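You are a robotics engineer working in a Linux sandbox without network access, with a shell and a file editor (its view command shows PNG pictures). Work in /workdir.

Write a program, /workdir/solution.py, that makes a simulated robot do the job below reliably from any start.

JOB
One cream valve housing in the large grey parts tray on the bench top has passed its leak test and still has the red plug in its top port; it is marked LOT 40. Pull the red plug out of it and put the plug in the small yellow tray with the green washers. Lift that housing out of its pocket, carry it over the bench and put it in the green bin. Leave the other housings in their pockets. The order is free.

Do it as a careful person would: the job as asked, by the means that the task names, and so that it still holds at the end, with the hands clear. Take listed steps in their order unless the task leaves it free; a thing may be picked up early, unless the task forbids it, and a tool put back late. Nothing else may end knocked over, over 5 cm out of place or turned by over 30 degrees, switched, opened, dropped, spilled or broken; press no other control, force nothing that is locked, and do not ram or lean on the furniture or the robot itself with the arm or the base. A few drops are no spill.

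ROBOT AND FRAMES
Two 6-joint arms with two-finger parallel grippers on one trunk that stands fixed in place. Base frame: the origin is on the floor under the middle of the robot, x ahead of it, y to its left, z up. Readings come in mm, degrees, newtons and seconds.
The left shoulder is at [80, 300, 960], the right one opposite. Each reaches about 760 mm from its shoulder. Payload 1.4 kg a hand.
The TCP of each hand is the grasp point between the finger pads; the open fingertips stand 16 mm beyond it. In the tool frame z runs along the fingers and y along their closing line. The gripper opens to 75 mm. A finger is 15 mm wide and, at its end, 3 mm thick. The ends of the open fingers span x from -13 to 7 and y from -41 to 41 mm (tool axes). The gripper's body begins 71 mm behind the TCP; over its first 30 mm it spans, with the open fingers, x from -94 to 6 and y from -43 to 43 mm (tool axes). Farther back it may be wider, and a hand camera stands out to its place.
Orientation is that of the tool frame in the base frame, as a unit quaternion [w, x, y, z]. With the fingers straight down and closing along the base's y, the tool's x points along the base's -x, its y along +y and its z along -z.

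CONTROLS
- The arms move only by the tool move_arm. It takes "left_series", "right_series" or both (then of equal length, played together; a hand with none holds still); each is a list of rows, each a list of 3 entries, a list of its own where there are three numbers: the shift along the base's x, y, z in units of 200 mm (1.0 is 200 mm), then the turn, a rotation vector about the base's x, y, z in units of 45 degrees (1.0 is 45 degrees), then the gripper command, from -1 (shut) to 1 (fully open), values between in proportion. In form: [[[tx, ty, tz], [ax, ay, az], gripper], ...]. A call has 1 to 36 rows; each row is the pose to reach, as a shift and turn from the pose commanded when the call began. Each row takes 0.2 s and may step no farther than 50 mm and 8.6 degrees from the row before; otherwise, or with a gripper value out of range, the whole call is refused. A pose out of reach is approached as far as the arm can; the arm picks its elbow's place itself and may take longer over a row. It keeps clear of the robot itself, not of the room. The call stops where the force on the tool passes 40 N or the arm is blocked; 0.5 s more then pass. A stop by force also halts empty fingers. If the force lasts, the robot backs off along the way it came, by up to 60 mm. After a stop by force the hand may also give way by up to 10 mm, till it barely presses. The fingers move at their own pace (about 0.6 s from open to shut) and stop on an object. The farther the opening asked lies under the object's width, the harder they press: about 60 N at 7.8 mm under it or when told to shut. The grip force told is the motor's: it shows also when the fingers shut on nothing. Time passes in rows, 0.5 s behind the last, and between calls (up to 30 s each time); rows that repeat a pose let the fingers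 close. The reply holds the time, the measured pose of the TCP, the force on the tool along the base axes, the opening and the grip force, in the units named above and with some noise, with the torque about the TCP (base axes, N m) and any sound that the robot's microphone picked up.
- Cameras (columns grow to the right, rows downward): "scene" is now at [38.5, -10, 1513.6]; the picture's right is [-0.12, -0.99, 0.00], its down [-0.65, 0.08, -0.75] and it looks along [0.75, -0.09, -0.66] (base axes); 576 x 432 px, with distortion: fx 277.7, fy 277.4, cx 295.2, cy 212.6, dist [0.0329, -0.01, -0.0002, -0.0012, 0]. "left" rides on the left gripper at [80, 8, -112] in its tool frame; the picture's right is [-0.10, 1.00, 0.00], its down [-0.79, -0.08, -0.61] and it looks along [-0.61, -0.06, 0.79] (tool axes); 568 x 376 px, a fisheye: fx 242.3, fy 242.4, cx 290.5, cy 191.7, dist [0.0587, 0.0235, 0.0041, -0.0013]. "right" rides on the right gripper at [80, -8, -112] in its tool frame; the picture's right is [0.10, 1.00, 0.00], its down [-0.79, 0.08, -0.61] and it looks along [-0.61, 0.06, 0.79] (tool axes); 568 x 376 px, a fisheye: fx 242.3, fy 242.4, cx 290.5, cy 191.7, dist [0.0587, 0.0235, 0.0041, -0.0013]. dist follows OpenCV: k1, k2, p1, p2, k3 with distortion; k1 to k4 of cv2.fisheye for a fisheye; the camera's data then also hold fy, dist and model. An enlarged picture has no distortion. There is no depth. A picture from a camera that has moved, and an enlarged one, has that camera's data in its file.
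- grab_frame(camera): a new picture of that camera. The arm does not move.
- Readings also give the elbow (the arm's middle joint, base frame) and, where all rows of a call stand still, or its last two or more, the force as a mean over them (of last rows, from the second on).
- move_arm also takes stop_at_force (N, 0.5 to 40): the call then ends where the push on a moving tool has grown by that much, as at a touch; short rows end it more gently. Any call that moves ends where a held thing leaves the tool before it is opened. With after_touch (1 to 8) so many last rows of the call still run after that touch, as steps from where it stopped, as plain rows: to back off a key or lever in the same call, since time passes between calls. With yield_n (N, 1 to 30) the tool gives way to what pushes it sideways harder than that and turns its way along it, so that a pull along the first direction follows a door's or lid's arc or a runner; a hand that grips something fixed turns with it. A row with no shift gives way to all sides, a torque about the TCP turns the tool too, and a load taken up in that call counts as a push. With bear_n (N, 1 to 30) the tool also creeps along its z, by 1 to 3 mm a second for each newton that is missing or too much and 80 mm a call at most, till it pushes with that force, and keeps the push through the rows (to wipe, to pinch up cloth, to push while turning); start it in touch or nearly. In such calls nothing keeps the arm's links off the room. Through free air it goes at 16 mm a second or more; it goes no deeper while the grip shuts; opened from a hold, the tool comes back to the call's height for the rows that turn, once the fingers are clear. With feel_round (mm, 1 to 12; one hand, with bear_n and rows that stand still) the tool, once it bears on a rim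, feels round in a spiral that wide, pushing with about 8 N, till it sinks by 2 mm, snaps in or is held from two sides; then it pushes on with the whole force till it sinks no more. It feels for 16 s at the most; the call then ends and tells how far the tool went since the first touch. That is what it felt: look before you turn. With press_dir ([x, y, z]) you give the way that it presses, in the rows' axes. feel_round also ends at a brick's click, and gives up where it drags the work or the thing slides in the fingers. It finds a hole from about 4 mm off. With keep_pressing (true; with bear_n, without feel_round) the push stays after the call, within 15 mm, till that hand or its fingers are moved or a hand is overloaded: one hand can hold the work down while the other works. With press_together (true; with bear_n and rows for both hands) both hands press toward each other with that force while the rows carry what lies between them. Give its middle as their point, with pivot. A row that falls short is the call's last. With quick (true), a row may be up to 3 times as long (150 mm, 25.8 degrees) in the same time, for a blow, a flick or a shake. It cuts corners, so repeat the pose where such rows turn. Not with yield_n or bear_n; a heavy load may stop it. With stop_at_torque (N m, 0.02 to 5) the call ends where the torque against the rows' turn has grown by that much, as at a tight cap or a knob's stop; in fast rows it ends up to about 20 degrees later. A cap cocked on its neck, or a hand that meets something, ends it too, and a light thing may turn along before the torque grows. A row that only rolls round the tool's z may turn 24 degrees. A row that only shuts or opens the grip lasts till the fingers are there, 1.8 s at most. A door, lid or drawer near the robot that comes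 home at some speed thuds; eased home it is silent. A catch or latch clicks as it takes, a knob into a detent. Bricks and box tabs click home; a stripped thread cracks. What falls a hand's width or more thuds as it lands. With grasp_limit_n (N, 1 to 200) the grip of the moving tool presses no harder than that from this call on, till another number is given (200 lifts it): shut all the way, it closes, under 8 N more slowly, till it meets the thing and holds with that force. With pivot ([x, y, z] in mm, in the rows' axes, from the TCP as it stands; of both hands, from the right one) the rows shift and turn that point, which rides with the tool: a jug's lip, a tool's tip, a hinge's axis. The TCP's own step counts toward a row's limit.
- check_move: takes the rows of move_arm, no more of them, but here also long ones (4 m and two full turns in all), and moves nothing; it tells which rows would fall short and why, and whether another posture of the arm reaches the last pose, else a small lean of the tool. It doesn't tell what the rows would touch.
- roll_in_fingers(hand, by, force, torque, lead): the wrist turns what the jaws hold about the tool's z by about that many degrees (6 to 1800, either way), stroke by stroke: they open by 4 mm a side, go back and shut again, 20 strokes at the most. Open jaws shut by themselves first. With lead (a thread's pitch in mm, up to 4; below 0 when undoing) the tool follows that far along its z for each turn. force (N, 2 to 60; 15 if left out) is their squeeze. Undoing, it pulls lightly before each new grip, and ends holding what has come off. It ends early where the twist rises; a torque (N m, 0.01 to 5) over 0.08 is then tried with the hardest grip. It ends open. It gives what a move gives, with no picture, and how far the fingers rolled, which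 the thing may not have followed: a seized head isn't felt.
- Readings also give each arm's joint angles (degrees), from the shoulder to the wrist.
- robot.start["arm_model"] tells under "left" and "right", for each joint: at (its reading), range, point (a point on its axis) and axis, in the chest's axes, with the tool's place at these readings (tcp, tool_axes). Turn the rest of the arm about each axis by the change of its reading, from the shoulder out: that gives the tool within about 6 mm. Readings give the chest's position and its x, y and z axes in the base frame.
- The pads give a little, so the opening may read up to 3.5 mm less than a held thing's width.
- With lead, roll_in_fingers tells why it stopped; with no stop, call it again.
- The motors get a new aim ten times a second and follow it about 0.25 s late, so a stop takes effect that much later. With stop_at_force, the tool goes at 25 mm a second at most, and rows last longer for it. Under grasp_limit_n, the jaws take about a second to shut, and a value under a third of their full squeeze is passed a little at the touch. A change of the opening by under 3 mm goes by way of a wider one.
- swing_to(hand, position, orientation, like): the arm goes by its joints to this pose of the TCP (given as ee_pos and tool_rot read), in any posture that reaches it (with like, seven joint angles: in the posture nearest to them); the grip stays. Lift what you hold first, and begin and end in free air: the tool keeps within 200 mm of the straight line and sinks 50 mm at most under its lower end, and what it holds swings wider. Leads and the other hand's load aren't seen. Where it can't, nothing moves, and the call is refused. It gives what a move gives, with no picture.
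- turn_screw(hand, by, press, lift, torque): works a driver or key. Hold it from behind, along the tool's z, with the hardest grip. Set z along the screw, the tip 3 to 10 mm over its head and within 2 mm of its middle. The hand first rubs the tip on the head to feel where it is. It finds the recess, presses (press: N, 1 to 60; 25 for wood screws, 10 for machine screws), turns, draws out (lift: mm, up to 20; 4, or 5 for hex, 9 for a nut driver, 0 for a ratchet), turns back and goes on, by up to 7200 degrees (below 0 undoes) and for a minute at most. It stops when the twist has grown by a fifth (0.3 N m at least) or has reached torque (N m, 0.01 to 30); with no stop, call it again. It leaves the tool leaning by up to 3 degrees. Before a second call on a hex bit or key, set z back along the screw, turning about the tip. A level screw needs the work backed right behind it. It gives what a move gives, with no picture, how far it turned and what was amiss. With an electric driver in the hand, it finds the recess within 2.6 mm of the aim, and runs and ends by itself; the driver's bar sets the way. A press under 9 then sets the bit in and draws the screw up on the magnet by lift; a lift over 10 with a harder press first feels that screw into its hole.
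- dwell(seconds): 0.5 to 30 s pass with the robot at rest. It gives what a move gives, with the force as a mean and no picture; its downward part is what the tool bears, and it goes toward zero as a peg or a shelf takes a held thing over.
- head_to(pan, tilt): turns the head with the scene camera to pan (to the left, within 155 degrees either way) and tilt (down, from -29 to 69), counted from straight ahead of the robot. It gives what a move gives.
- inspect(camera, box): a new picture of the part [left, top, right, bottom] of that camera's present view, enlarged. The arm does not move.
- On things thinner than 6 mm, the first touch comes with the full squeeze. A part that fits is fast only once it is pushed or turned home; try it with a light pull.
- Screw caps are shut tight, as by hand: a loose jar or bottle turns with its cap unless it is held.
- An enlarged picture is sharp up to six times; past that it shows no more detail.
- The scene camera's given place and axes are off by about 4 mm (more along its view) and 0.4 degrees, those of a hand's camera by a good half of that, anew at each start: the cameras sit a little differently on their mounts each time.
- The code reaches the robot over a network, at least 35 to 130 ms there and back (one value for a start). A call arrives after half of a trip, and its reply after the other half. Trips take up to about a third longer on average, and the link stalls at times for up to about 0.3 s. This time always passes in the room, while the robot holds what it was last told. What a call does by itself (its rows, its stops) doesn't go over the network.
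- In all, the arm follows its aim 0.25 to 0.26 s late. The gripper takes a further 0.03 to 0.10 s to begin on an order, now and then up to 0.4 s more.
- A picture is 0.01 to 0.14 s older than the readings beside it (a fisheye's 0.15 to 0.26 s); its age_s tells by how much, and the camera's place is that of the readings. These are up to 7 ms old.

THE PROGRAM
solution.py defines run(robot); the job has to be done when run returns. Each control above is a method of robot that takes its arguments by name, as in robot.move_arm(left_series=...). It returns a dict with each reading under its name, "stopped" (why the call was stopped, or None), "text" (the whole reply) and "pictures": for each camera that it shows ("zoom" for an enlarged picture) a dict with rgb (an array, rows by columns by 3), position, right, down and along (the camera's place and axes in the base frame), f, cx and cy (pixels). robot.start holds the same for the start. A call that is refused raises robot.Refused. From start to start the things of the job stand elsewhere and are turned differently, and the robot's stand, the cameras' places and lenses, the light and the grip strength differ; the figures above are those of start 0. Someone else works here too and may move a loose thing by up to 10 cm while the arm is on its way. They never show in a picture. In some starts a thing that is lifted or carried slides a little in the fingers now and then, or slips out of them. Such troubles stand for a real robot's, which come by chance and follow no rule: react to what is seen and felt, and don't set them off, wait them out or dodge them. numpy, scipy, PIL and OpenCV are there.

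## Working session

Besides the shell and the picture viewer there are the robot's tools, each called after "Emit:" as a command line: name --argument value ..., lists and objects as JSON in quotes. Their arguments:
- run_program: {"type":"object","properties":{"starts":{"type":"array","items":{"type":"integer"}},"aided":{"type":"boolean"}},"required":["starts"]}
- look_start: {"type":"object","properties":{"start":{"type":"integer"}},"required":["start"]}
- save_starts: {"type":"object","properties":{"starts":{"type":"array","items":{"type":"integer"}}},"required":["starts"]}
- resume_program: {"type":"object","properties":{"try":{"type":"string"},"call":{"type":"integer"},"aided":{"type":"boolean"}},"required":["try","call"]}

Start 0 reads:
time: 0.0
left_ee_pos: [306.7, 300.0, 885.8]
left_tool_rot: [0.003, 0.0, 1.0, -0.005]
left_ft_force: [-0.3, 0.8, 0.5]
left_wrist_torque: [0.01, 0.0, 0.02]
left_grip_width: 75.1
left_gripper_force: 0.1
left_joint angles: [-0.3, 7.8, 0.0, 118.2, 53.7, 89.4, -0.3]
left_elbow: [117.2, 298.2, 1223.4]
right_ee_pos: [307.4, -299.2, 884.5]
right_tool_rot: [0.004, -0.003, 1.0, 0.002]
right_ft_force: [0.7, -0.7, -1.2]
right_wrist_torque: [-0.01, 0.02, -0.03]
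right_grip_width: 75.1
right_gripper_force: 0.1
right_joint angles: [0.1, 7.8, 0.0, 118.3, 53.3, 89.8, -0.2]
right_elbow: [113.6, -298.6, 1222.7]
chest position: [0.2, 0.1, 960.0]
chest axes: [[1.0, 0.0, 0.0], [0.0, 1.0, 0.0], [0.0, 0.0, 1.0]]
head pan, tilt: [-6.8, 41.3]
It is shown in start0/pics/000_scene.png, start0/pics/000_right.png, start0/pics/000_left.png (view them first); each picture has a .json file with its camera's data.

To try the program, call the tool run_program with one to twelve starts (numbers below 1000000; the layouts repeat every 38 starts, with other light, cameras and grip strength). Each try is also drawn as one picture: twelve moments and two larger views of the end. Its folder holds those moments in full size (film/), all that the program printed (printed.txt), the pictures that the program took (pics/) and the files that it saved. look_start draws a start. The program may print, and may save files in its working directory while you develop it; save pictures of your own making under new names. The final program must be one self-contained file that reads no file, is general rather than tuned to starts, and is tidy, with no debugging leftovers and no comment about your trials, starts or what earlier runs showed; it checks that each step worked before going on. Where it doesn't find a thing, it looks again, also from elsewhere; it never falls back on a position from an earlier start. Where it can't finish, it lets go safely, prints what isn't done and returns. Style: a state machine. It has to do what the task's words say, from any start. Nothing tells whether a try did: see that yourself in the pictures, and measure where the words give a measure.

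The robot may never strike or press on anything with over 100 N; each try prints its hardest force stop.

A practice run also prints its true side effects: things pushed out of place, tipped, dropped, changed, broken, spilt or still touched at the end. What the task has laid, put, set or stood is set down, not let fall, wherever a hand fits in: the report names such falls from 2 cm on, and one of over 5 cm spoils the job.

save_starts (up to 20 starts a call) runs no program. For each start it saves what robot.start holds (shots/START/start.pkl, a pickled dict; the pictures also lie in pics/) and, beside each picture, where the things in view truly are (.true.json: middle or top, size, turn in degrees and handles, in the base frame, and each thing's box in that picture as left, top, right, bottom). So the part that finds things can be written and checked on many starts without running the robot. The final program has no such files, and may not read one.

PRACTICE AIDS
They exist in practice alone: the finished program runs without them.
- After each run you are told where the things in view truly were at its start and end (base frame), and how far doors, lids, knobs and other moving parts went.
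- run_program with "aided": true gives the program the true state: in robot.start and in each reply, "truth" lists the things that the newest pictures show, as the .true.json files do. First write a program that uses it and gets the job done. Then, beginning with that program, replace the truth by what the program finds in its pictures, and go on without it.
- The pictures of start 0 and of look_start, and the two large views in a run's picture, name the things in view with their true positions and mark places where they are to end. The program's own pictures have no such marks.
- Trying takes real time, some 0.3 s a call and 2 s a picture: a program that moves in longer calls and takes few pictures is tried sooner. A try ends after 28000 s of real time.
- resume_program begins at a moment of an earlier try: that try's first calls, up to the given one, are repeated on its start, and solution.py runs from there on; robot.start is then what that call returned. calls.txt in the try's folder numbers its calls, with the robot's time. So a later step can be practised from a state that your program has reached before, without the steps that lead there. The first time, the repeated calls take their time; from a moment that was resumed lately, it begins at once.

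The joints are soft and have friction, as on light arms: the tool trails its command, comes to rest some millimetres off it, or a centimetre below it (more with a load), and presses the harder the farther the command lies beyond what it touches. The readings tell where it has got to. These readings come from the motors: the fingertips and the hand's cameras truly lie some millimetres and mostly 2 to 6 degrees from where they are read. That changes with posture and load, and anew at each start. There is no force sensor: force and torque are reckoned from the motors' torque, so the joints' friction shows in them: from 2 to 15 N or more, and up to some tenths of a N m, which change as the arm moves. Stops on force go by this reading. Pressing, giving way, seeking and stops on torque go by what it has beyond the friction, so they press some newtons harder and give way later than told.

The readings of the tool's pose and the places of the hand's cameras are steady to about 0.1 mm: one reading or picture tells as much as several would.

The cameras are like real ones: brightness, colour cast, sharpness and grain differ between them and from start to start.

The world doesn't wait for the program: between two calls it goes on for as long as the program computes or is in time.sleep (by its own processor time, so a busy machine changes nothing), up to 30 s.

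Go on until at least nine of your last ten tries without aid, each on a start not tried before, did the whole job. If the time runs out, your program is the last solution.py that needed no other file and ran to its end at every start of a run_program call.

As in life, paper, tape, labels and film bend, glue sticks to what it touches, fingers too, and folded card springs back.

```bash
cd /workdir; ls -laR . | head -50; cat start0/pics/*.json; nproc; free -g; python3 -c "import cv2, numpy, scipy; print(cv2.__version__, numpy.__version__, scipy.__version__)"; pip list 2>/dev/null
```

```text
.:
total 16
drwxr-xr-x  4 agent agent 4096 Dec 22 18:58 .
drwxr-xr-x 22 root  root  4096 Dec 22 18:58 ..
drwxr-xr-x  2 agent agent 4096 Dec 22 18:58 pics
drwxr-xr-x  3 agent agent 4096 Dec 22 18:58 start0

./pics:
total 8
drwxr-xr-x 2 agent agent 4096 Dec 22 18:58 .
drwxr-xr-x 4 agent agent 4096 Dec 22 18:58 ..

./start0:
total 12
drwxr-xr-x 3 agent agent 4096 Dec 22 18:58 .
drwxr-xr-x 4 agent agent 4096 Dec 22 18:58 ..
drwxr-xr-x 2 agent agent 4096 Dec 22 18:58 pics

./start0/pics:
total 972
drwxr-xr-x 2 agent agent   4096 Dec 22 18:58 .
drwxr-xr-x 3 agent agent   4096 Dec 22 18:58 ..
-rw-r--r-- 1 agent agent    273 Jan  1  1970 000_left.json
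-rw-r--r-- 1 agent agent 290072 Jan  1  1970 000_left.png
-rw-r--r-- 1 agent agent    272 Jan  1  1970 000_right.json
-rw-r--r-- 1 agent agent 300795 Jan  1  1970 000_right.png
-rw-r--r-- 1 agent agent    273 Jan  1  1970 000_scene.json
-rw-r--r-- 1 agent agent 379477 Jan  1  1970 000_scene.png
{"position": [226.9, 308.7, 997.3], "right": [0.0973, 0.9952, -0.0089], "down": [0.7844, -0.0712, 0.6162], "along": [0.6126, -0.0669, -0.7876], "f": 242.3, "cx": 290.5, "cy": 191.7, "fy": 242.4, "dist": [0.0587, 0.0235, 0.0041, -0.0013], "model": "fisheye", "age_s": 0.236}{"position": [226.8, -308.1, 995.7], "right": [-0.1031, 0.9947, 0.0038], "down": [0.7813, 0.0786, 0.6192], "along": [0.6156, 0.0668, -0.7852], "f": 242.3, "cx": 290.5, "cy": 191.7, "fy": 242.4, "dist": [0.0587, 0.0235, 0.0041, -0.0013], "model": "fisheye", "age_s": 0.212}{"position": [38.5, -10.0, 1513.6], "right": [-0.1179, -0.993, 0.0], "down": [-0.6547, 0.0778, -0.7518], "along": [0.7466, -0.0887, -0.6593], "f": 277.7, "cx": 295.2, "cy": 212.6, "fy": 277.4, "dist": [0.0329, -0.01, -0.0002, -0.0012, 0], "model": "radial", "age_s": 0.097}2
               total        used        free      shared  buff/cache   available
Mem:               3           0           3           0           0           3
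Swap:              0           0           0
4.12.0 2.3.5 1.16.1
```

View /workdir/start0/pics/000_scene.png

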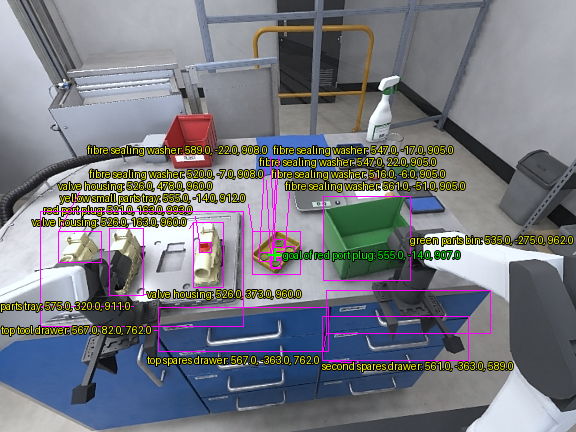

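View /workdir/start0/pics/000_right.png

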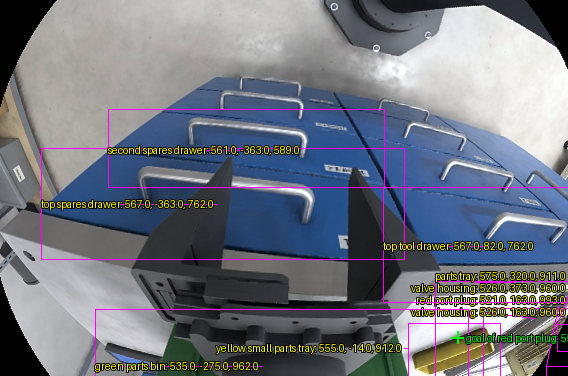

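View /workdir/start0/pics/000_left.png

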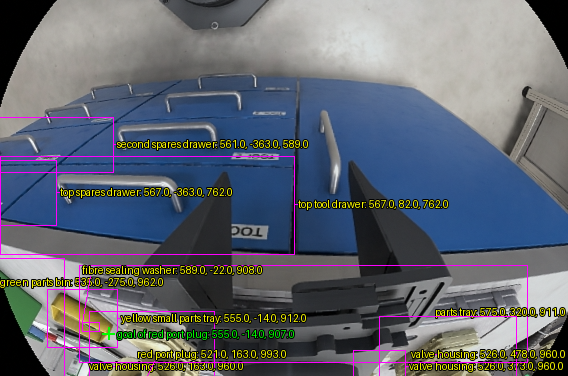

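Emit:
save_starts --starts '[0,1,2,3,4,5,6,7,8,9,10,11,12,13,14,15,16,17,18,19]'

```text
shots/0: start.pkl, pics/000_scene.true.json, pics/000_right.true.json, pics/000_left.true.json
shots/1: start.pkl, pics/000_scene.true.json, pics/000_right.true.json, pics/000_left.true.json
shots/2: start.pkl, pics/000_scene.true.json, pics/000_right.true.json, pics/000_left.true.json
shots/3: start.pkl, pics/000_scene.true.json, pics/000_right.true.json, pics/000_left.true.json
shots/4: start.pkl, pics/000_scene.true.json, pics/000_right.true.json, pics/000_left.true.json
shots/5: start.pkl, pics/000_scene.true.json, pics/000_right.true.json, pics/000_left.true.json
shots/6: start.pkl, pics/000_scene.true.json, pics/000_right.true.json, pics/000_left.true.json
shots/7: start.pkl, pics/000_scene.true.json, pics/000_right.true.json, pics/000_left.true.json
shots/8: start.pkl, pics/000_scene.true.json, pics/000_right.true.json, pics/000_left.true.json
shots/9: start.pkl, pics/000_scene.true.json, pics/000_right.true.json, pics/000_left.true.json
shots/10: start.pkl, pics/000_scene.true.json, pics/000_right.true.json, pics/000_left.true.json
shots/11: start.pkl, pics/000_scene.true.json, pics/000_right.true.json, pics/000_left.true.json
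shots/12: start.pkl, pics/000_scene.true.json, pics/000_right.true.json, pics/000_left.true.json
shots/13: start.pkl, pics/000_scene.true.json, pics/000_right.true.json, pics/000_left.true.json
shots/14: start.pkl, pics/000_scene.true.json, pics/000_right.true.json, pics/000_left.true.json
shots/15: start.pkl, pics/000_scene.true.json, pics/000_right.true.json, pics/000_left.true.json
shots/16: start.pkl, pics/000_scene.true.json, pics/000_right.true.json, pics/000_left.true.json
shots/17: start.pkl, pics/000_scene.true.json, pics/000_right.true.json, pics/000_left.true.json
shots/18: start.pkl, pics/000_scene.true.json, pics/000_right.true.json, pics/000_left.true.json
shots/19: start.pkl, pics/000_scene.true.json, pics/000_right.true.json, pics/000_left.true.json
```

Emit:
look_start --start 1

```text
time: 0.0
left_ee_pos: [305.9, 298.1, 884.9]
left_tool_rot: [0.001, 0.003, 1.0, -0.003]
left_ft_force: [0.0, -0.7, 0.9]
left_wrist_torque: [-0.01, 0.02, -0.02]
left_grip_width: 74.8
left_gripper_force: 0.1
left_joint angles: [0.3, 7.9, 0.0, 118.3, 53.7, 89.6, -0.2]
left_elbow: [116.4, 301.8, 1221.1]
right_ee_pos: [300.1, -245.4, 884.4]
right_tool_rot: [0.004, 0.0, 1.0, -0.001]
right_ft_force: [-0.4, 0.0, 1.1]
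right_wrist_torque: [-0.01, 0.03, 0.02]
right_grip_width: 74.9
right_gripper_force: 0.0
right_joint angles: [11.0, 7.6, 0.0, 118.7, 53.4, 90.2, 11.0]
right_elbow: [110.0, -288.0, 1222.9]
chest position: [0.1, 0.0, 960.1]
chest axes: [[1.0, 0.0, 0.0], [0.0, 1.0, 0.0], [0.0, 0.0, 1.0]]
head pan, tilt: [-12.1, 43.0]
pictures: runs/002_start1/pics/000_scene.png, runs/002_start1/pics/000_right.png, runs/002_start1/pics/000_left.png
```

Emit:
save_starts --starts '[20,21,22,23,24,25,26,27,28,29,30,31,32,33,34,35,36,37,38,39]'

```text
shots/20: start.pkl, pics/000_scene.true.json, pics/000_right.true.json, pics/000_left.true.json
shots/21: start.pkl, pics/000_scene.true.json, pics/000_right.true.json, pics/000_left.true.json
shots/22: start.pkl, pics/000_scene.true.json, pics/000_right.true.json, pics/000_left.true.json
shots/23: start.pkl, pics/000_scene.true.json, pics/000_right.true.json, pics/000_left.true.json
shots/24: start.pkl, pics/000_scene.true.json, pics/000_right.true.json, pics/000_left.true.json
shots/25: start.pkl, pics/000_scene.true.json, pics/000_right.true.json, pics/000_left.true.json
shots/26: start.pkl, pics/000_scene.true.json, pics/000_right.true.json, pics/000_left.true.json
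shots/27: start.pkl, pics/000_scene.true.json, pics/000_right.true.json, pics/000_left.true.json
shots/28: start.pkl, pics/000_scene.true.json, pics/000_right.true.json, pics/000_left.true.json
shots/29: start.pkl, pics/000_scene.true.json, pics/000_right.true.json, pics/000_left.true.json
shots/30: start.pkl, pics/000_scene.true.json, pics/000_right.true.json, pics/000_left.true.json
shots/31: start.pkl, pics/000_scene.true.json, pics/000_right.true.json, pics/000_left.true.json
shots/32: start.pkl, pics/000_scene.true.json, pics/000_right.true.json, pics/000_left.true.json
shots/33: start.pkl, pics/000_scene.true.json, pics/000_right.true.json, pics/000_left.true.json
shots/34: start.pkl, pics/000_scene.true.json, pics/000_right.true.json, pics/000_left.true.json
shots/35: start.pkl, pics/000_scene.true.json, pics/000_right.true.json, pics/000_left.true.json
shots/36: start.pkl, pics/000_scene.true.json, pics/000_right.true.json, pics/000_left.true.json
shots/37: start.pkl, pics/000_scene.true.json, pics/000_right.true.json, pics/000_left.true.json
shots/38: start.pkl, pics/000_scene.true.json, pics/000_right.true.json, pics/000_left.true.json
shots/39: start.pkl, pics/000_scene.true.json, pics/000_right.true.json, pics/000_left.true.json
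```

```bash
cd /workdir; ls shots/0 shots/0/pics; cat shots/0/pics/000_scene.true.json; python3 -c "
import pickle,pprint
d=pickle.load(open('shots/0/start.pkl','rb'))
for k,v in d.items():
    if k=='pictures':
        for c,p in v.items(): print(c,{a:(b if a!='rgb' else b.shape) for a,b in p.items()})
    else: print(k,':'); pprint.pprint(v,width=200)
"
```

```text
shots/0:
pics
start.pkl

shots/0/pics:
000_left.json
000_left.png
000_left.true.json
000_right.json
000_right.png
000_right.true.json
000_scene.json
000_scene.png
000_scene.true.json
{"time_s": 0.0, "things": [{"name": "valve housing", "centre": [526.0, 163.0, 960.0], "size": [148.0, 52.0, 104.0], "yaw": 0.0, "tilt": 0, "foot_top_z": [907.0, 1013.0], "box": [193, 222, 223, 287]}, {"name": "red port plug", "centre": [521.0, 163.0, 993.0], "size": [29.0, 29.0, 25.0], "yaw": 0.0, "tilt": 0, "foot_top_z": [980.0, 1006.0], "box": [199, 242, 211, 252]}, {"name": "yellow small parts tray", "centre": [555.0, -14.0, 912.0], "size": [115.0, 90.0, 24.0], "yaw": -42.0, "tilt": 0, "foot_top_z": [900.0, 924.0], "box": [252, 231, 300, 274]}, {"name": "green parts bin", "centre": [535.0, -275.0, 962.0], "size": [150.0, 235.0, 125.0], "yaw": 8.0, "tilt": 0, "foot_top_z": [900.0, 1025.0], "handles": [[552.0, -388.0, 965.0]], "box": [323, 196, 410, 280]}, {"name": "valve housing", "centre": [526.0, 373.0, 960.0], "size": [148.0, 52.0, 104.0], "yaw": 0.0, "tilt": 0, "foot_top_z": [907.0, 1013.0], "box": [109, 228, 143, 295]}, {"name": "parts tray", "centre": [575.0, 320.0, 911.0], "size": [470.0, 330.0, 22.0], "yaw": 90.0, "tilt": 0, "foot_top_z": [900.0, 922.0], "box": [40, 211, 243, 326]}, {"name": "valve housing", "centre": [526.0, 478.0, 960.0], "size": [148.0, 52.0, 104.0], "yaw": 0.0, "tilt": 0, "foot_top_z": [907.0, 1013.0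], "box": [58, 231, 101, 262]}, {"name": "top spares drawer", "centre": [567.0, -363.0, 762.0], "handles": [[367.0, -362.0, 805.0]], "moves": "slides", "axis": [-1.0, 0.0, 0.0], "now": 0.0, "shut_open": [0.0, 400.0], "box": [326, 290, 490, 333]}, {"name": "fibre sealing washer", "centre": [561.0, -51.0, 905.0], "size": [29.0, 29.0, 3.0], "yaw": -42.0, "tilt": 0, "foot_top_z": [904.0, 907.0], "box": [285, 246, 294, 254]}, {"name": "top tool drawer", "centre": [567.0, 82.0, 762.0], "handles": [[367.0, 83.0, 805.0]], "moves": "slides", "axis": [-1.0, 0.0, 0.0], "now": 0.0, "shut_open": [0.0, 400.0], "box": [158, 307, 328, 351]}, {"name": "fibre sealing washer", "centre": [516.0, -6.0, 905.0], "size": [29.0, 29.0, 3.0], "yaw": -42.0, "tilt": 0, "foot_top_z": [904.0, 907.0], "box": [271, 260, 280, 268]}, {"name": "fibre sealing washer", "centre": [520.0, -7.0, 908.0], "size": [29.0, 29.0, 3.0], "yaw": -42.0, "tilt": 0, "foot_top_z": [907.0, 910.0], "box": [270, 257, 280, 267]}, {"name": "fibre sealing washer", "centre": [547.0, 22.0, 905.0], "size": [29.0, 29.0, 3.0], "yaw": -42.0, "tilt": 0, "foot_top_z": [904.0, 907.0], "box": [259, 252, 270, 261]}, {"name": "fibre sealing washer", "centre": [547.0, -17.0, 905.0], "size": [29.0, 29.0, 3.0], "yaw": -42.0, "tilt": 0, "foot_top_z": [904.0, 907.0], "box": [273, 251, 283, 259]}, {"name": "second spares drawer", "centre": [561.0, -363.0, 589.0], "handles": [[367.0, -362.0, 655.0]], "moves": "slides", "axis": [-1.0, 0.0, 0.0], "now": 0.0, "shut_open": [0.0, 400.0], "box": [322, 316, 468, 360]}, {"name": "fibre sealing washer", "centre": [589.0, -22.0, 908.0], "size": [29.0, 29.0, 3.0], "yaw": -42.0, "tilt": 0, "foot_top_z": [907.0, 910.0], "box": [274, 239, 284, 247]}]}stopped :
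None
text :
('time: 0.0\n'
 'left_ee_pos: [306.7, 300.0, 885.8]\n'
 'left_tool_rot: [0.003, 0.0, 1.0, -0.005]\n'
 'left_ft_force: [-0.3, 0.8, 0.5]\n'
 'left_wrist_torque: [0.01, 0.0, 0.02]\n'
 'left_grip_width: 75.1\n'
 'left_gripper_force: 0.1\n'
 'left_joint angles: [-0.3, 7.8, 0.0, 118.2, 53.7, 89.4, -0.3]\n'
 'left_elbow: [117.2, 298.2, 1223.4]\n'
 'right_ee_pos: [307.4, -299.2, 884.5]\n'
 'right_tool_rot: [0.004, -0.003, 1.0, 0.002]\n'
 'right_ft_force: [0.7, -0.7, -1.2]\n'
 'right_wrist_torque: [-0.01, 0.02, -0.03]\n'
 'right_grip_width: 75.1\n'
 'right_gripper_force: 0.1\n'
 'right_joint angles: [0.1, 7.8, 0.0, 118.3, 53.3, 89.8, -0.2]\n'
 'right_elbow: [113.6, -298.6, 1222.7]\n'
 'chest position: [0.2, 0.1, 960.0]\n'
 'chest axes: [[1.0, 0.0, 0.0], [0.0, 1.0, 0.0], [0.0, 0.0, 1.0]]\n'
 'head pan, tilt: [-6.8, 41.3]')
time :
0.0
left_ee_pos :
[306.7, 300.0, 885.8]
left_tool_rot :
[0.003, 0.0, 1.0, -0.005]
left_ft_force :
[-0.3, 0.8, 0.5]
left_wrist_torque :
[0.01, 0.0, 0.02]
left_grip_width :
75.1
left_gripper_force :
0.1
left_joint angles :
[-0.3, 7.8, 0.0, 118.2, 53.7, 89.4, -0.3]
left_elbow :
[117.2, 298.2, 1223.4]
right_ee_pos :
[307.4, -299.2, 884.5]
right_tool_rot :
[0.004, -0.003, 1.0, 0.002]
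right_ft_force :
[0.7, -0.7, -1.2]
right_wrist_torque :
[-0.01, 0.02, -0.03]
right_grip_width :
75.1
right_gripper_force :
0.1
right_joint angles :
[0.1, 7.8, 0.0, 118.3, 53.3, 89.8, -0.2]
right_elbow :
[113.6, -298.6, 1222.7]
chest position :
[0.2, 0.1, 960.0]
chest axes :
[[1.0, 0.0, 0.0], [0.0, 1.0, 0.0], [0.0, 0.0, 1.0]]
head pan, tilt :
[-6.8, 41.3]
scene {'position': array([  38.5,  -10. , 1513.6]), 'right': array([-0.1179, -0.993 ,  0.    ]), 'down': array([-0.6547,  0.0778, -0.7518]), 'along': array([ 0.7466, -0.0887, -0.6593]), 'f': 277.7, 'cx': 295.2, 'cy': 212.6, 'fy': 277.4, 'dist': array([ 0.0329, -0.01  , -0.0002, -0.0012,  0.    ]), 'model': 'radial', 'age_s': 0.097, 'rgb': (432, 576, 3)}
right {'position': array([ 226.8, -308.1,  995.7]), 'right': array([-0.1031,  0.9947,  0.0038]), 'down': array([0.7813, 0.0786, 0.6192]), 'along': array([ 0.6156,  0.0668, -0.7852]), 'f': 242.3, 'cx': 290.5, 'cy': 191.7, 'fy': 242.4, 'dist': array([ 0.0587,  0.0235,  0.0041, -0.0013]), 'model': 'fisheye', 'age_s': 0.212, 'rgb': (376, 568, 3)}
left {'position': array([226.9, 308.7, 997.3]), 'right': array([ 0.0973,  0.9952, -0.0089]), 'down': array([ 0.7844, -0.0712,  0.6162]), 'along': array([ 0.6126, -0.0669, -0.7876]), 'f': 242.3, 'cx': 290.5, 'cy': 191.7, 'fy': 242.4, 'dist': array([ 0.0587,  0.0235,  0.0041, -0.0013]), 'model': 'fisheye', 'age_s': 0.236, 'rgb': (376, 568, 3)}
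arm_model :
{'left': {'at': [-0.33, 7.82, 0.0, 118.16, 53.74, 89.43, -0.32],
          'axis': [[0.0, 0.0, -1.0], [-0.0057, 1.0, 0.0], [0.0, 0.0, 0.0], [-0.0057, 1.0, 0.0], [-0.0057, 1.0, 0.0], [1.0, 0.0057, 0.0048], [-0.0049, 0.0099, 0.9999]],
          'point': [[60.0, 300.0, -40.9], [80.0, 300.1, 0.0], [80.0, 300.1, 0.0], [115.9, 300.3, 261.5], [349.4, 301.6, 166.2], [389.3, 301.9, 92.4], [349.9, 301.3, 56.9]],
          'range': [[-148.0, 173.0], [-88.0, 118.0], [0.0, 0.0], [2.0, 175.0], [-88.0, 88.0], [2.0, 178.0], [-118.0, 118.0]],
          'slides': [False, False, False, False, False, False, False],
          'tcp': [306.6, 300.0, -74.3],
          'tool_axes': [[-1.0, 0.0, -0.0049], [0.0, 1.0, -0.0099], [0.0049, -0.0099, -0.9999]]},
 'right': {'at': [0.09, 7.81, 0.0, 118.34, 53.31, 89.76, -0.21],
           'axis': [[0.0, 0.0, 1.0], [-0.0017, 1.0, 0.0], [0.0, 0.0, 0.0], [-0.0017, 1.0, 0.0], [-0.0017, 1.0, 0.0], [-1.0, -0.0017, -0.0095], [0.0094, 0.0041, -0.9999]],
           'point': [[60.0, -300.0, -40.9], [80.0, -299.9, 0.0], [80.0, -299.9, 0.0], [115.9, -299.9, 261.5], [349.1, -299.5, 165.5], [389.3, -299.5, 91.8], [350.1, -299.4, 56.2]],
           'range': [[-148.0, 173.0], [-88.0, 118.0], [0.0, 0.0], [2.0, 175.0], [-88.0, 88.0], [2.0, 178.0], [-118.0, 118.0]],
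           'slides': [False, False, False, False, False, False, False],
           'tcp': [307.4, -299.1, -75.2],
           'tool_axes': [[-0.9999, -0.0054, -0.0095], [-0.0054, 1.0, 0.0041], [0.0094, 0.0041, -0.9999]]}}
```

View /workdir/runs/002_start1/pics/000_scene.png

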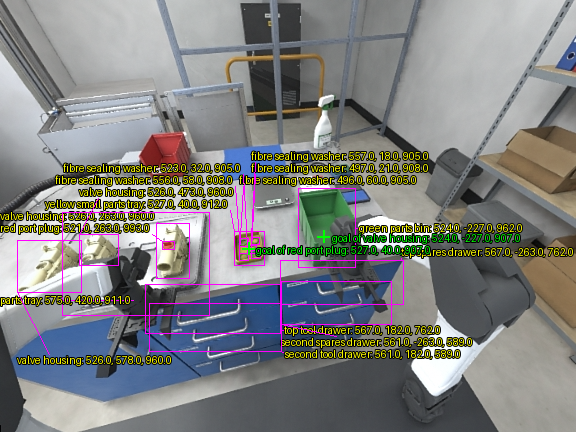

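```bash
cd /workdir; cat > tab.py <<'E'
import json,pickle
for s in range(40):
    t={}
    th=[]
    for c in ('scene','left','right'):
        for x in json.load(open(f'shots/{s}/pics/000_{c}.true.json'))['things']:
            if not any(x['name']==y['name'] and x['centre']==y['centre'] for y in th): th.append(x)
    d=pickle.load(open(f'shots/{s}/start.pkl','rb'))
    def g(n): return [(tuple(int(v) for v in x['centre']),int(x.get('yaw',0))) for x in th if x['name']==n]
    print(s,'H',sorted(g('valve housing')),'P',g('red port plug'),'\n     Y',g('yellow small parts tray'),'G',g('green parts bin'),'T',g('parts tray'),d['left_ee_pos'],d['right_ee_pos'],d['head pan, tilt'], {x['name'] for x in th if 'drawer' not in x['name']}-{'valve housing','red port plug','yellow small parts tray','green parts bin','parts tray','fibre sealing washer'})
E
python3 tab.py
python3 -c "
import pickle,numpy as np,cv2
for k in range(2):
  ims=[pickle.load(open(f'shots/{s}/start.pkl','rb'))['pictures']['scene']['rgb'] for s in range(k*9,k*9+9)]
  im=np.vstack([np.hstack(ims[i*3:i*3+3]) for i in range(3)])
  cv2.imwrite(f'pics/m{k}.png',im[:,:,::-1])
"
```

```text
0 H [((526, 163, 960), 0), ((526, 373, 960), 0), ((526, 478, 960), 0)] P [((521, 163, 993), 0)] 
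     Y [((555, -14, 912), -42)] G [((535, -275, 962), 8)] T [((575, 320, 911), 90)] [306.7, 300.0, 885.8] [307.4, -299.2, 884.5] [-6.8, 41.3] set()
1 H [((526, 263, 960), 0), ((526, 473, 960), 0), ((526, 578, 960), 0)] P [((521, 263, 993), 0)] 
     Y [((527, 40, 912), 2)] G [((524, -227, 962), -91)] T [((575, 420, 911), 90)] [305.9, 298.1, 884.9] [300.1, -245.4, 884.4] [-12.1, 43.0] set()
2 H [((476, 113, 960), 0), ((476, 323, 960), 0), ((476, 428, 960), 0)] P [((471, 113, 993), 0)] 
     Y [((557, -93, 912), 92)] G [((448, -339, 962), -140)] T [((525, 270, 911), 90)] [305.8, 301.9, 1033.4] [236.8, -462.6, 1034.6] [-19.8, 51.5] {'rubber stamp'}
3 H [((476, 163, 960), 0), ((476, 373, 960), 0), ((476, 478, 960), 0)] P [((471, 163, 993), 0)] 
     Y [((479, 5, 912), -11)] G [((482, -191, 962), -92)] T [((525, 320, 911), 90)] [302.6, 298.3, 887.7] [292.8, -378.1, 884.6] [1.2, 46.0] {'rubber stamp'}
4 H [((526, 213, 960), 0), ((526, 423, 960), 0), ((526, 528, 960), 0)] P [((521, 213, 993), 0)] 
     Y [((609, 27, 912), -107)] G [((561, -194, 962), 88)] T [((575, 370, 911), 90)] [307.7, 300.2, 885.6] [306.9, -300.3, 884.3] [4.6, 55.2] {'rubber stamp'}
5 H [((576, 213, 960), 0), ((576, 423, 960), 0), ((576, 528, 960), 0)] P [((571, 213, 993), 0)] 
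     Y [((618, -16, 912), -93)] G [((566, -257, 962), -176)] T [((625, 370, 911), 90)] [397.5, 302.8, 885.2] [302.9, -302.2, 884.3] [-12.9, 42.1] set()
6 H [((576, 163, 960), 0), ((576, 373, 960), 0), ((576, 478, 960), 0)] P [((571, 163, 993), 0)] 
     Y [((558, -61, 912), -81)] G [((514, -285, 962), 176)] T [((625, 320, 911), 90)] [305.8, 302.5, 1033.0] [237.8, -461.0, 1033.6] [-15.4, 40.2] set()
7 H [((526, 263, 960), 0), ((526, 473, 960), 0), ((526, 578, 960), 0)] P [((521, 263, 993), 0)] 
     Y [((481, 15, 912), 174)] G [((512, -216, 962), -132)] T [((575, 420, 911), 90)] [307.0, 300.7, 885.8] [302.7, -301.7, 884.6] [-1.1, 44.4] set()
8 H [((526, 213, 960), 0), ((526, 423, 960), 0), ((526, 528, 960), 0)] P [((521, 213, 993), 0)] 
     Y [((485, 24, 912), -62)] G [((553, -236, 962), 160)] T [((575, 370, 911), 90)] [305.8, 300.0, 884.6] [299.1, -243.9, 884.2] [-10.5, 40.7] set()
9 H [((476, 163, 960), 0), ((476, 373, 960), 0), ((476, 478, 960), 0)] P [((471, 163, 993), 0)] 
     Y [((489, -25, 912), -165)] G [((458, -287, 962), -133)] T [((525, 320, 911), 90)] [305.6, 299.7, 1033.3] [236.7, -462.9, 1034.6] [-9.3, 50.4] {'rubber stamp'}
10 H [((526, 163, 960), 0), ((526, 373, 960), 0), ((526, 478, 960), 0)] P [((521, 163, 993), 0)] 
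     Y [((501, 3, 912), 80)] G [((525, -269, 962), 41)] T [((575, 320, 911), 90)] [303.9, 300.2, 889.1] [295.0, -376.0, 884.5] [-1.5, 52.6] {'rubber stamp'}
11 H [((526, 163, 960), 0), ((526, 373, 960), 0), ((526, 478, 960), 0)] P [((521, 163, 993), 0)] 
     Y [((508, -21, 912), -40)] G [((536, -230, 962), 177)] T [((575, 320, 911), 90)] [306.0, 300.4, 885.0] [306.1, -299.4, 884.7] [-13.8, 49.3] set()
12 H [((476, 113, 960), 0), ((476, 323, 960), 0), ((476, 428, 960), 0)] P [((471, 113, 993), 0)] 
     Y [((572, -85, 912), 72)] G [((485, -327, 962), -155)] T [((525, 270, 911), 90)] [305.6, 297.6, 1032.9] [238.3, -460.8, 1034.4] [-11.2, 59.8] {'rubber stamp'}
13 H [((476, 213, 960), 0), ((476, 423, 960), 0), ((476, 528, 960), 0)] P [((471, 213, 993), 0)] 
     Y [((503, 19, 912), -172)] G [((495, -249, 962), -95)] T [((525, 370, 911), 90)] [300.1, 243.9, 884.3] [291.0, -377.5, 884.6] [-16.5, 51.0] set()
14 H [((526, 113, 960), 0), ((526, 323, 960), 0), ((526, 428, 960), 0)] P [((521, 113, 993), 0)] 
     Y [((612, -36, 912), 164)] G [((500, -310, 962), -164)] T [((575, 270, 911), 90)] [307.8, 300.4, 884.6] [293.3, -378.8, 884.4] [-12.0, 50.4] {'rubber stamp'}
15 H [((526, 163, 960), 0), ((526, 373, 960), 0), ((526, 478, 960), 0)] P [((521, 163, 993), 0)] 
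     Y [((539, -1, 912), -125)] G [((501, -247, 962), 134)] T [((575, 320, 911), 90)] [303.1, 298.3, 888.8] [294.2, -376.0, 884.4] [-14.6, 45.4] {'rubber stamp'}
16 H [((526, 213, 960), 0), ((526, 423, 960), 0), ((526, 528, 960), 0)] P [((521, 213, 993), 0)] 
     Y [((490, 65, 912), -3)] G [((518, -211, 962), 10)] T [((575, 370, 911), 90)] [302.9, 300.0, 890.8] [302.9, -300.5, 884.1] [-6.1, 42.0] set()
17 H [((476, 163, 960), 0), ((476, 373, 960), 0), ((476, 478, 960), 0)] P [((471, 163, 993), 0)] 
     Y [((456, -32, 912), 74)] G [((428, -243, 962), 9)] T [((525, 320, 911), 90)] [306.6, 302.8, 1032.9] [236.9, -462.8, 1034.2] [-6.4, 50.6] {'rubber stamp'}
18 H [((526, 163, 960), 0), ((526, 373, 960), 0), ((526, 478, 960), 0)] P [((521, 163, 993), 0)] 
     Y [((579, -4, 912), 142)] G [((533, -230, 962), -100)] T [((575, 320, 911), 90)] [301.6, 301.8, 886.8] [299.2, -244.1, 884.3] [-13.7, 39.0] set()
19 H [((526, 163, 960), 0), ((526, 373, 960), 0), ((526, 478, 960), 0)] P [((521, 163, 993), 0)] 
     Y [((485, -51, 912), 25)] G [((506, -313, 962), 72)] T [((575, 320, 911), 90)] [306.6, 302.6, 1032.9] [237.3, -462.4, 1034.5] [-13.7, 47.4] set()
20 H [((576, 163, 960), 0), ((576, 373, 960), 0), ((576, 478, 960), 0)] P [((571, 163, 993), 0)] 
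     Y [((522, -31, 912), -54)] G [((575, -323, 962), -122)] T [((625, 320, 911), 90)] [397.9, 303.3, 884.9] [299.2, -246.1, 884.2] [-13.8, 40.1] set()
21 H [((476, 113, 960), 0), ((476, 323, 960), 0), ((476, 428, 960), 0)] P [((471, 113, 993), 0)] 
     Y [((530, -68, 912), -102)] G [((516, -364, 962), -167)] T [((525, 270, 911), 90)] [299.8, 244.0, 886.0] [299.7, -244.0, 884.5] [-17.2, 57.5] {'parts scale tare button'}
22 H [((526, 213, 960), 0), ((526, 423, 960), 0), ((526, 528, 960), 0)] P [((521, 213, 993), 0)] 
     Y [((521, 14, 912), -172)] G [((505, -199, 962), 168)] T [((575, 370, 911), 90)] [306.9, 299.9, 884.6] [291.9, -376.1, 884.2] [-1.4, 55.9] {'rubber stamp'}
23 H [((576, 162, 960), 0), ((576, 372, 960), 0), ((576, 477, 960), 0)] P [((571, 162, 993), 0)] 
     Y [((607, -89, 912), -123)] G [((580, -312, 962), 5)] T [((625, 320, 911), 90)] [401.0, 300.6, 888.9] [303.7, -300.3, 884.3] [-6.2, 50.9] set()
24 H [((526, 213, 960), 0), ((526, 423, 960), 0), ((526, 528, 960), 0)] P [((521, 213, 993), 0)] 
     Y [((453, 29, 912), -51)] G [((514, -252, 962), -6)] T [((575, 370, 911), 90)] [306.2, 301.6, 884.3] [292.9, -377.0, 884.3] [-2.3, 52.0] set()
25 H [((576, 163, 960), 0), ((576, 373, 960), 0), ((576, 478, 960), 0)] P [((571, 163, 993), 0)] 
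     Y [((586, 5, 912), 149)] G [((575, -238, 962), -114)] T [((625, 320, 911), 90)] [396.8, 300.3, 885.0] [306.0, -300.1, 884.5] [-0.5, 42.6] set()
26 H [((476, 213, 960), 0), ((476, 423, 960), 0), ((476, 528, 960), 0)] P [((471, 213, 993), 0)] 
     Y [((575, 13, 912), 86)] G [((455, -243, 962), -164)] T [((525, 370, 911), 90)] [306.1, 300.2, 1032.9] [237.7, -461.8, 1034.4] [1.3, 58.2] {'rubber stamp'}
27 H [((526, 213, 960), 0), ((526, 423, 960), 0), ((526, 528, 960), 0)] P [((521, 213, 993), 0)] 
     Y [((602, -15, 912), -161)] G [((496, -252, 962), 69)] T [((575, 370, 911), 90)] [305.3, 302.4, 885.5] [293.1, -378.9, 884.2] [-16.6, 55.5] {'rubber stamp'}
28 H [((526, 163, 960), 0), ((526, 373, 960), 0), ((526, 478, 960), 0)] P [((521, 163, 993), 0)] 
     Y [((555, 11, 912), 175)] G [((479, -206, 962), 175)] T [((575, 320, 911), 90)] [305.6, 299.6, 885.4] [293.6, -378.2, 884.1] [-3.9, 58.4] {'rubber stamp'}
29 H [((526, 213, 960), 0), ((526, 423, 960), 0), ((526, 528, 960), 0)] P [((521, 213, 993), 0)] 
     Y [((537, 48, 912), 129)] G [((506, -238, 962), -83)] T [((575, 370, 911), 90)] [304.7, 300.1, 884.6] [294.8, -376.0, 884.9] [-4.5, 53.1] set()
30 H [((576, 163, 960), 0), ((576, 373, 960), 0), ((576, 478, 960), 0)] P [((571, 163, 993), 0)] 
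     Y [((658, -18, 912), 146)] G [((605, -254, 962), -87)] T [((625, 320, 911), 90)] [397.0, 300.6, 885.1] [306.3, -300.6, 884.4] [-0.1, 37.8] set()
31 H [((526, 163, 960), 0), ((526, 373, 960), 0), ((526, 478, 960), 0)] P [((521, 163, 993), 0)] 
     Y [((561, 2, 912), -21)] G [((544, -269, 962), 84)] T [((575, 320, 911), 90)] [306.2, 302.6, 884.2] [292.3, -375.1, 884.4] [-2.6, 37.9] set()
32 H [((476, 113, 960), 0), ((476, 323, 960), 0), ((476, 428, 960), 0)] P [((471, 113, 993), 0)] 
     Y [((492, -81, 912), -70)] G [((482, -268, 962), 80)] T [((525, 270, 911), 90)] [306.3, 302.3, 1032.9] [237.3, -462.8, 1034.5] [-8.0, 49.6] {'rubber stamp'}
33 H [((526, 163, 960), 0), ((526, 373, 960), 0), ((526, 478, 960), 0)] P [((521, 163, 993), 0)] 
     Y [((609, -108, 912), -46)] G [((501, -292, 962), -101)] T [((575, 320, 911), 90)] [303.2, 299.9, 1033.4] [237.8, -461.1, 1033.8] [-11.4, 49.1] set()
34 H [((526, 163, 960), 0), ((526, 373, 960), 0), ((526, 478, 960), 0)] P [((521, 163, 993), 0)] 
     Y [((506, -33, 912), -39)] G [((516, -248, 962), 61)] T [((575, 320, 911), 90)] [307.2, 297.9, 884.6] [291.9, -376.9, 884.2] [-9.5, 47.6] {'rubber stamp'}
35 H [((526, 163, 960), 0), ((526, 373, 960), 0), ((526, 478, 960), 0)] P [((521, 163, 993), 0)] 
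     Y [((489, -151, 912), -36)] G [((512, -323, 962), 86)] T [((575, 320, 911), 90)] [306.0, 302.6, 1033.2] [237.8, -461.3, 1034.1] [-13.4, 49.6] set()
36 H [((576, 163, 960), 0), ((576, 373, 960), 0), ((576, 478, 960), 0)] P [((571, 163, 993), 0)] 
     Y [((567, -35, 912), 112)] G [((564, -266, 962), -14)] T [((625, 320, 911), 90)] [397.1, 299.5, 884.8] [308.9, -301.1, 885.0] [-4.3, 53.0] set()
37 H [((526, 163, 960), 0), ((526, 373, 960), 0), ((526, 478, 960), 0)] P [((521, 163, 993), 0)] 
     Y [((478, -12, 912), 85)] G [((560, -231, 962), -170)] T [((575, 320, 911), 90)] [305.7, 297.8, 884.6] [306.1, -300.2, 884.1] [-11.6, 47.3] {'rubber stamp'}
38 H [((526, 163, 960), 0), ((526, 373, 960), 0), ((526, 478, 960), 0)] P [((521, 163, 993), 0)] 
     Y [((555, -14, 912), -42)] G [((535, -275, 962), 8)] T [((575, 320, 911), 90)] [306.4, 300.5, 885.6] [307.6, -300.1, 884.7] [-12.8, 51.1] {'rubber stamp'}
39 H [((526, 263, 960), 0), ((526, 473, 960), 0), ((526, 578, 960), 0)] P [((521, 263, 993), 0)] 
     Y [((527, 40, 912), 2)] G [((524, -227, 962), -91)] T [((575, 420, 911), 90)] [306.4, 300.4, 885.2] [300.2, -245.5, 884.5] [3.9, 55.6] set()
```

View /workdir/pics/m0.png

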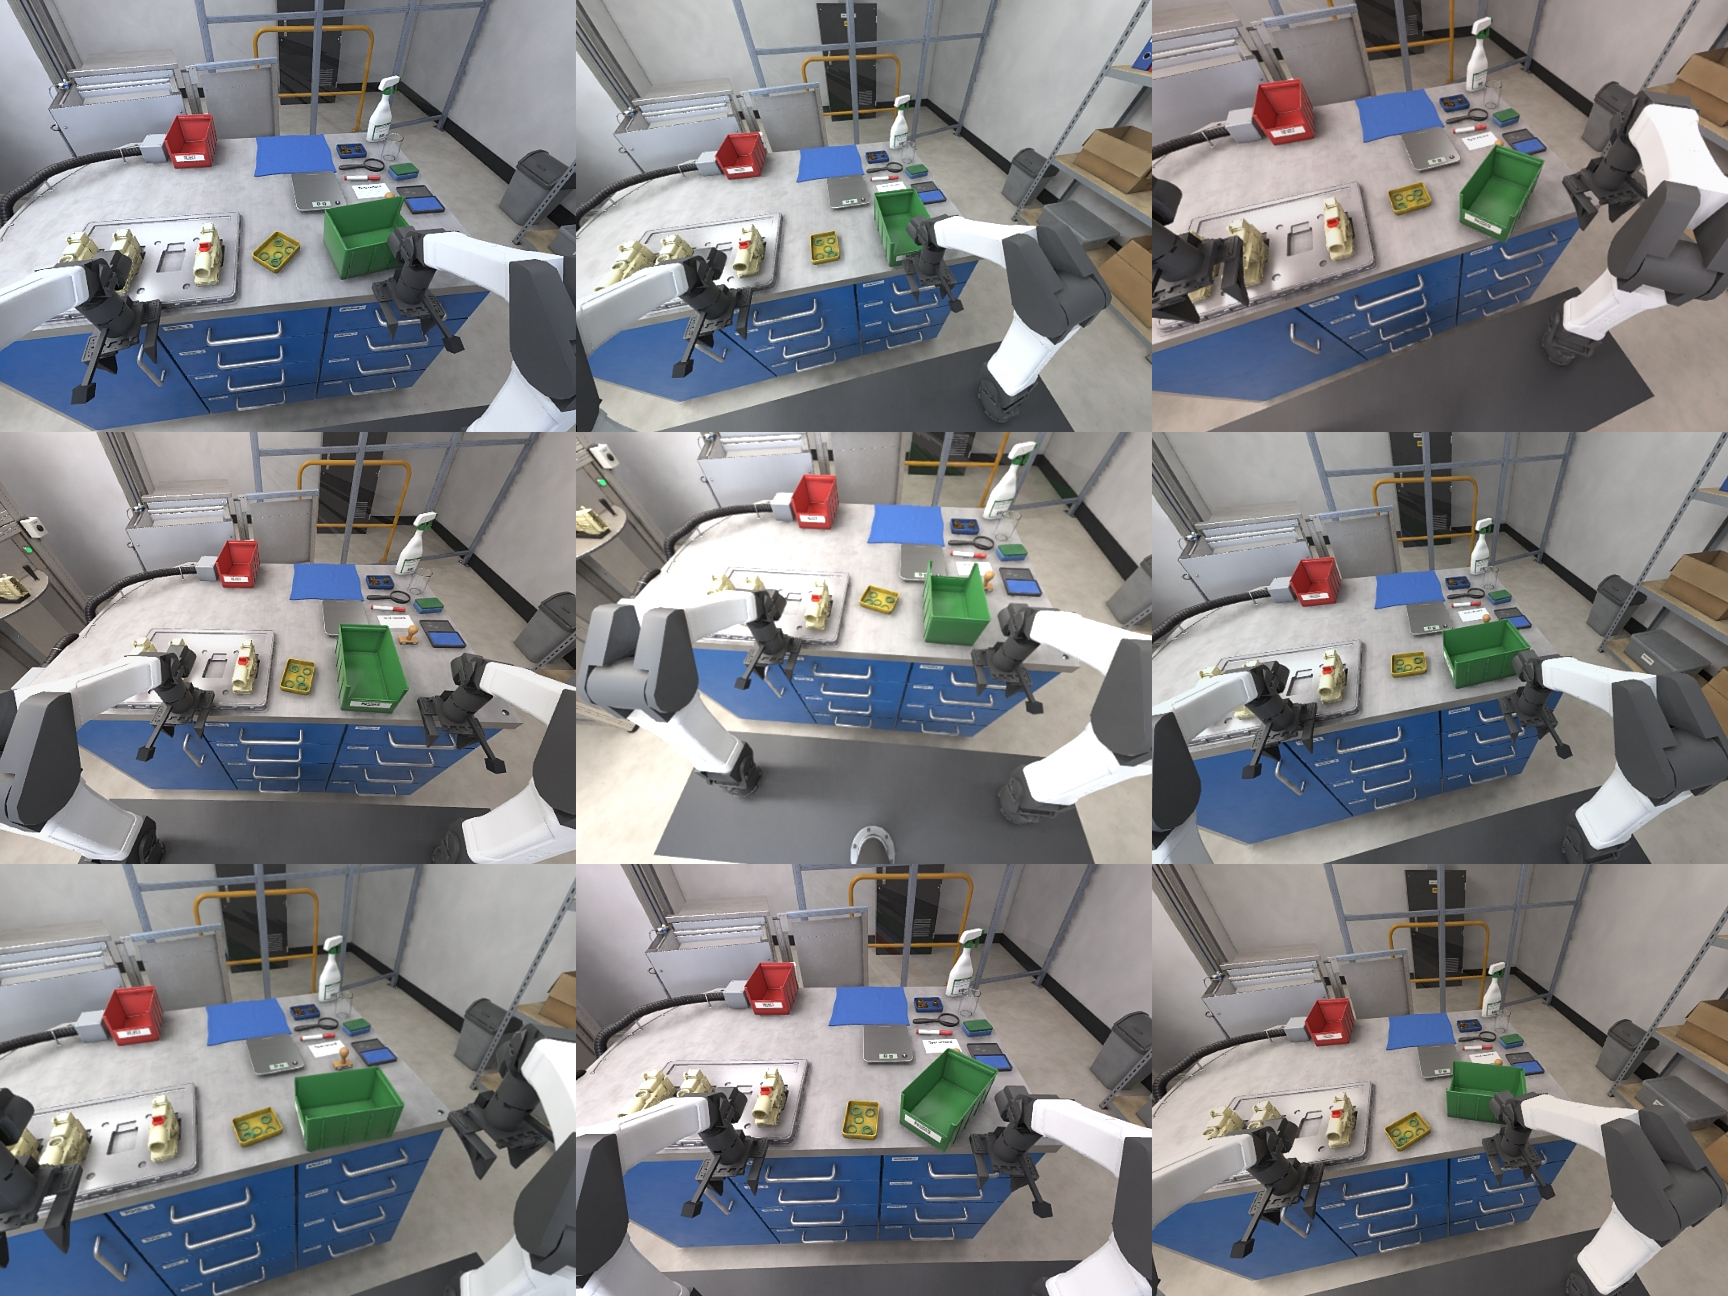

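```bash
mkdir -p /workdir/dev; cd /workdir/dev; cat > kin.py <<'E'
import numpy as np
from scipy.spatial.transform import Rotation as Rot

def rot(axis, deg):
    a = np.asarray(axis, float); a = a/np.linalg.norm(a); t = np.radians(deg)
    K = np.array([[0,-a[2],a[1]],[a[2],0,-a[0]],[-a[1],a[0],0]])
    return np.eye(3)+np.sin(t)*K+(1-np.cos(t))*K@K

def rotvec(R):
    return Rot.from_matrix(R).as_rotvec()

DOWN = np.diag([-1.,1.,-1.])
def tool(yaw, tilt, roll=0):
    """fingers lean by tilt from straight down toward the heading yaw"""
    return rot([0,0,1],yaw)@rot([0,1,0],-tilt)@DOWN@rot([0,0,1],roll)

class Arm:
    def __init__(s, model, chest):
        use=[i for i,a in enumerate(model['axis']) if np.linalg.norm(a)>.5]
        s.use=use
        s.at=np.array(model['at'])[use]; s.axis=np.array(model['axis'])[use]
        s.point=np.array(model['point'])[use]+chest; s.range=np.array(model['range'])[use]
        s.tcp=np.array(model['tcp'])+chest
        u,_,v=np.linalg.svd(np.array(model['tool_axes']).T); s.R=u@v
    def fk(s,q):
        R=np.eye(3);t=np.zeros(3);ax=[];pt=[]
        for a,p,d in zip(s.axis,s.point,q-s.at):
            ax.append(R@a);pt.append(R@p+t)
            Q=rot(a,d); t=t+R@(p-Q@p); R=R@Q
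        return R@s.tcp+t,R@s.R,np.array(ax),np.array(pt)
    def ik(s,p,R,q=None,n=60):
        q=s.at.copy() if q is None else np.array(q,float)
        for i in range(n):
            P,Q,ax,pt=s.fk(q)
            e=np.r_[p-P,200*rotvec(R@Q.T)]
            if np.linalg.norm(e)<.1:break
            J=np.vstack([np.cross(ax,P-pt).T,200*ax.T])
            d=np.degrees(J.T@np.linalg.solve(J@J.T+100*np.eye(6),e))
            q=np.clip(q+d*min(1,20/np.abs(d).max()),s.range[:,0],s.range[:,1])
        return q,np.linalg.norm(e)
E
cat > reach.py <<'E'
from kin import *
import pickle
d=pickle.load(open('../shots/0/start.pkl','rb'))
A={h:Arm(d['arm_model'][h],np.array(d['chest position'])) for h in ('left','right')}
np.set_printoptions(precision=0,suppress=True)
def show(h,p,yaws):
    print(h,p)
    for yaw in yaws:
        r=[]
        for tilt in range(0,101,10):
            q,e=A[h].ik(np.array(p,float),tool(yaw,tilt))
            r.append('%4d'%q[2] if e<1 else '   .')
        print('  yaw %4d'%yaw,''.join(r))
print('           ',''.join('%4d'%t for t in range(0,101,10)))
for p in ([521,163,1000],[571,163,1000],[471,113,1000],[521,263,1000]):
    show('left',p,(-45,-20,0,20))
for p in ([521,163,970],[571,213,970],[471,113,970],[521,263,970]):
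    show('right',p,(0,20,45,60,90))
show('left',[535,-275,970],(-30,-50,-70))
show('right',[535,-275,970],(-90,-45,0,45,90))
show('right',[605,-254,970],(-90,-45,0,45,90))
show('right',[428,-243,970],(-90,-45,0,45,90))
E
python3 reach.py
```

```text
               0  10  20  30  40  50  60  70  80  90 100
left [521, 163, 1000]
  yaw  -45    .   .  31  59  77  92 104 116 125 132 135
  yaw  -20    .   .  37  65  83  98 111 122 132 139 143
  yaw    0    .   .  35  63  81  96 109 120 130 136 140
  yaw   20    .   .  27  56  73  87 100 111 121 128 131
left [571, 163, 1000]
  yaw  -45    .   .   .  18  57  76  90 103 112 119 122
  yaw  -20    .   .   .  37  66  84  99 111 120 127 131
  yaw    0    .   .   .  34  64  82  97 109 118 125 129
  yaw   20    .   .   .   .  53  72  87  99 109 116 119
left [471, 113, 1000]
  yaw  -45    .   .  54  73  89 102 115 126 135 142 146
  yaw  -20    .   .  56  76  91 105 118 129 138 145 150
  yaw    0    .   .  54  73  88 101 113 124 133 140 144
  yaw   20    .   .  49  65  78  90 101 112 122 130   .
left [521, 263, 1000]
  yaw  -45    .   .  43  63  77  90 101 112 122 130 132
  yaw  -20    .   .  49  71  87 101 114 125 134 141 145
  yaw    0    .   .  50  72  88 103 115 127 136 143 147
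  yaw   20    .   .  48  69  84  98 111 122 131 138 141
right [521, 163, 970]
  yaw    0    .   .   .   .   .   .   .  40  59  68  69
  yaw   20    .   .   .   .   .   .  46  66  79  86  88
  yaw   45    .   .   .   .   .  13  58  75  86  93  95
  yaw   60    .   .   .   .   .   .  54  72  84  90  93
  yaw   90    .   .   .   .   .   .   .  40  60  69  70
right [571, 213, 970]
  yaw    0    .   .   .   .   .   .   .   .   .   .   .
  yaw   20    .   .   .   .   .   .   .   .  39  52  56
  yaw   45    .   .   .   .   .   .   .  30  54  64  67
  yaw   60    .   .   .   .   .   .   .  13  49  60  64
  yaw   90    .   .   .   .   .   .   .   .   .   .   .
right [471, 113, 970]
  yaw    0    .   .   .   .   .  42  63  77  89  95  96
  yaw   20    .   .   .   .  36  64  81  93 103 109 111
  yaw   45    .   .   .   .  47  71  87 100 109 115 117
  yaw   60    .   .   .   .  43  68  85  98 107 113 115
  yaw   90    .   .   .   .   .  42  63  78  89  96  96
right [521, 263, 970]
  yaw    0    .   .   .   .   .   .   .   .   .   .   .
  yaw   20    .   .   .   .   .   .   .   .  18  43  47
  yaw   45    .   .   .   .   .   .   .  20  51  61  65
  yaw   60    .   .   .   .   .   .   .  13  50  60  64
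  yaw   90    .   .   .   .   .   .   .   .   .  13  26
left [535, -275, 970]
  yaw  -30    .   .   .   .   .   .   .   .   .  40  46
  yaw  -50    .   .   .   .   .   .   .   .  36  51  55
  yaw  -70    .   .   .   .   .   .   .   .  13  42  47
right [535, -275, 970]
  yaw  -90    .   .   .   .   .   .   .   .   .   .   .
  yaw  -45    .   .  44  62  75  86  97 107 117 123   .
  yaw    0    .   .  54  75  91 105 117 128 136 142   .
  yaw   45    .   .  47  65  79  91 102 112 121 128   .
  yaw   90    .   .   .   .   .   .   .   .   .   .   .
right [605, -254, 970]
  yaw  -90    .   .   .   .   .   .   .   .   .   .   .
  yaw  -45    .   .   .   .  34  57  72  84  95 103 102
  yaw    0    .   .   .  37  66  84  98 110 119 124 127
  yaw   45    .   .   .   .  48  68  82  94 104 110 111
  yaw   90    .   .   .   .   .   .   .   .   .   .   .
right [428, -243, 970]
  yaw  -90   81  79  76   .   .   .   .   .   .   .   .
  yaw  -45   70  78  86  94 101 108 115 122 132 143   .
  yaw    0   63  78  92 104 116 127 138 148 158 165   .
  yaw   45   66  78  89 100 109 119 129 138 147 154   .
  yaw   90   77  78  80  82  83  83  82   .   .   .   .
```

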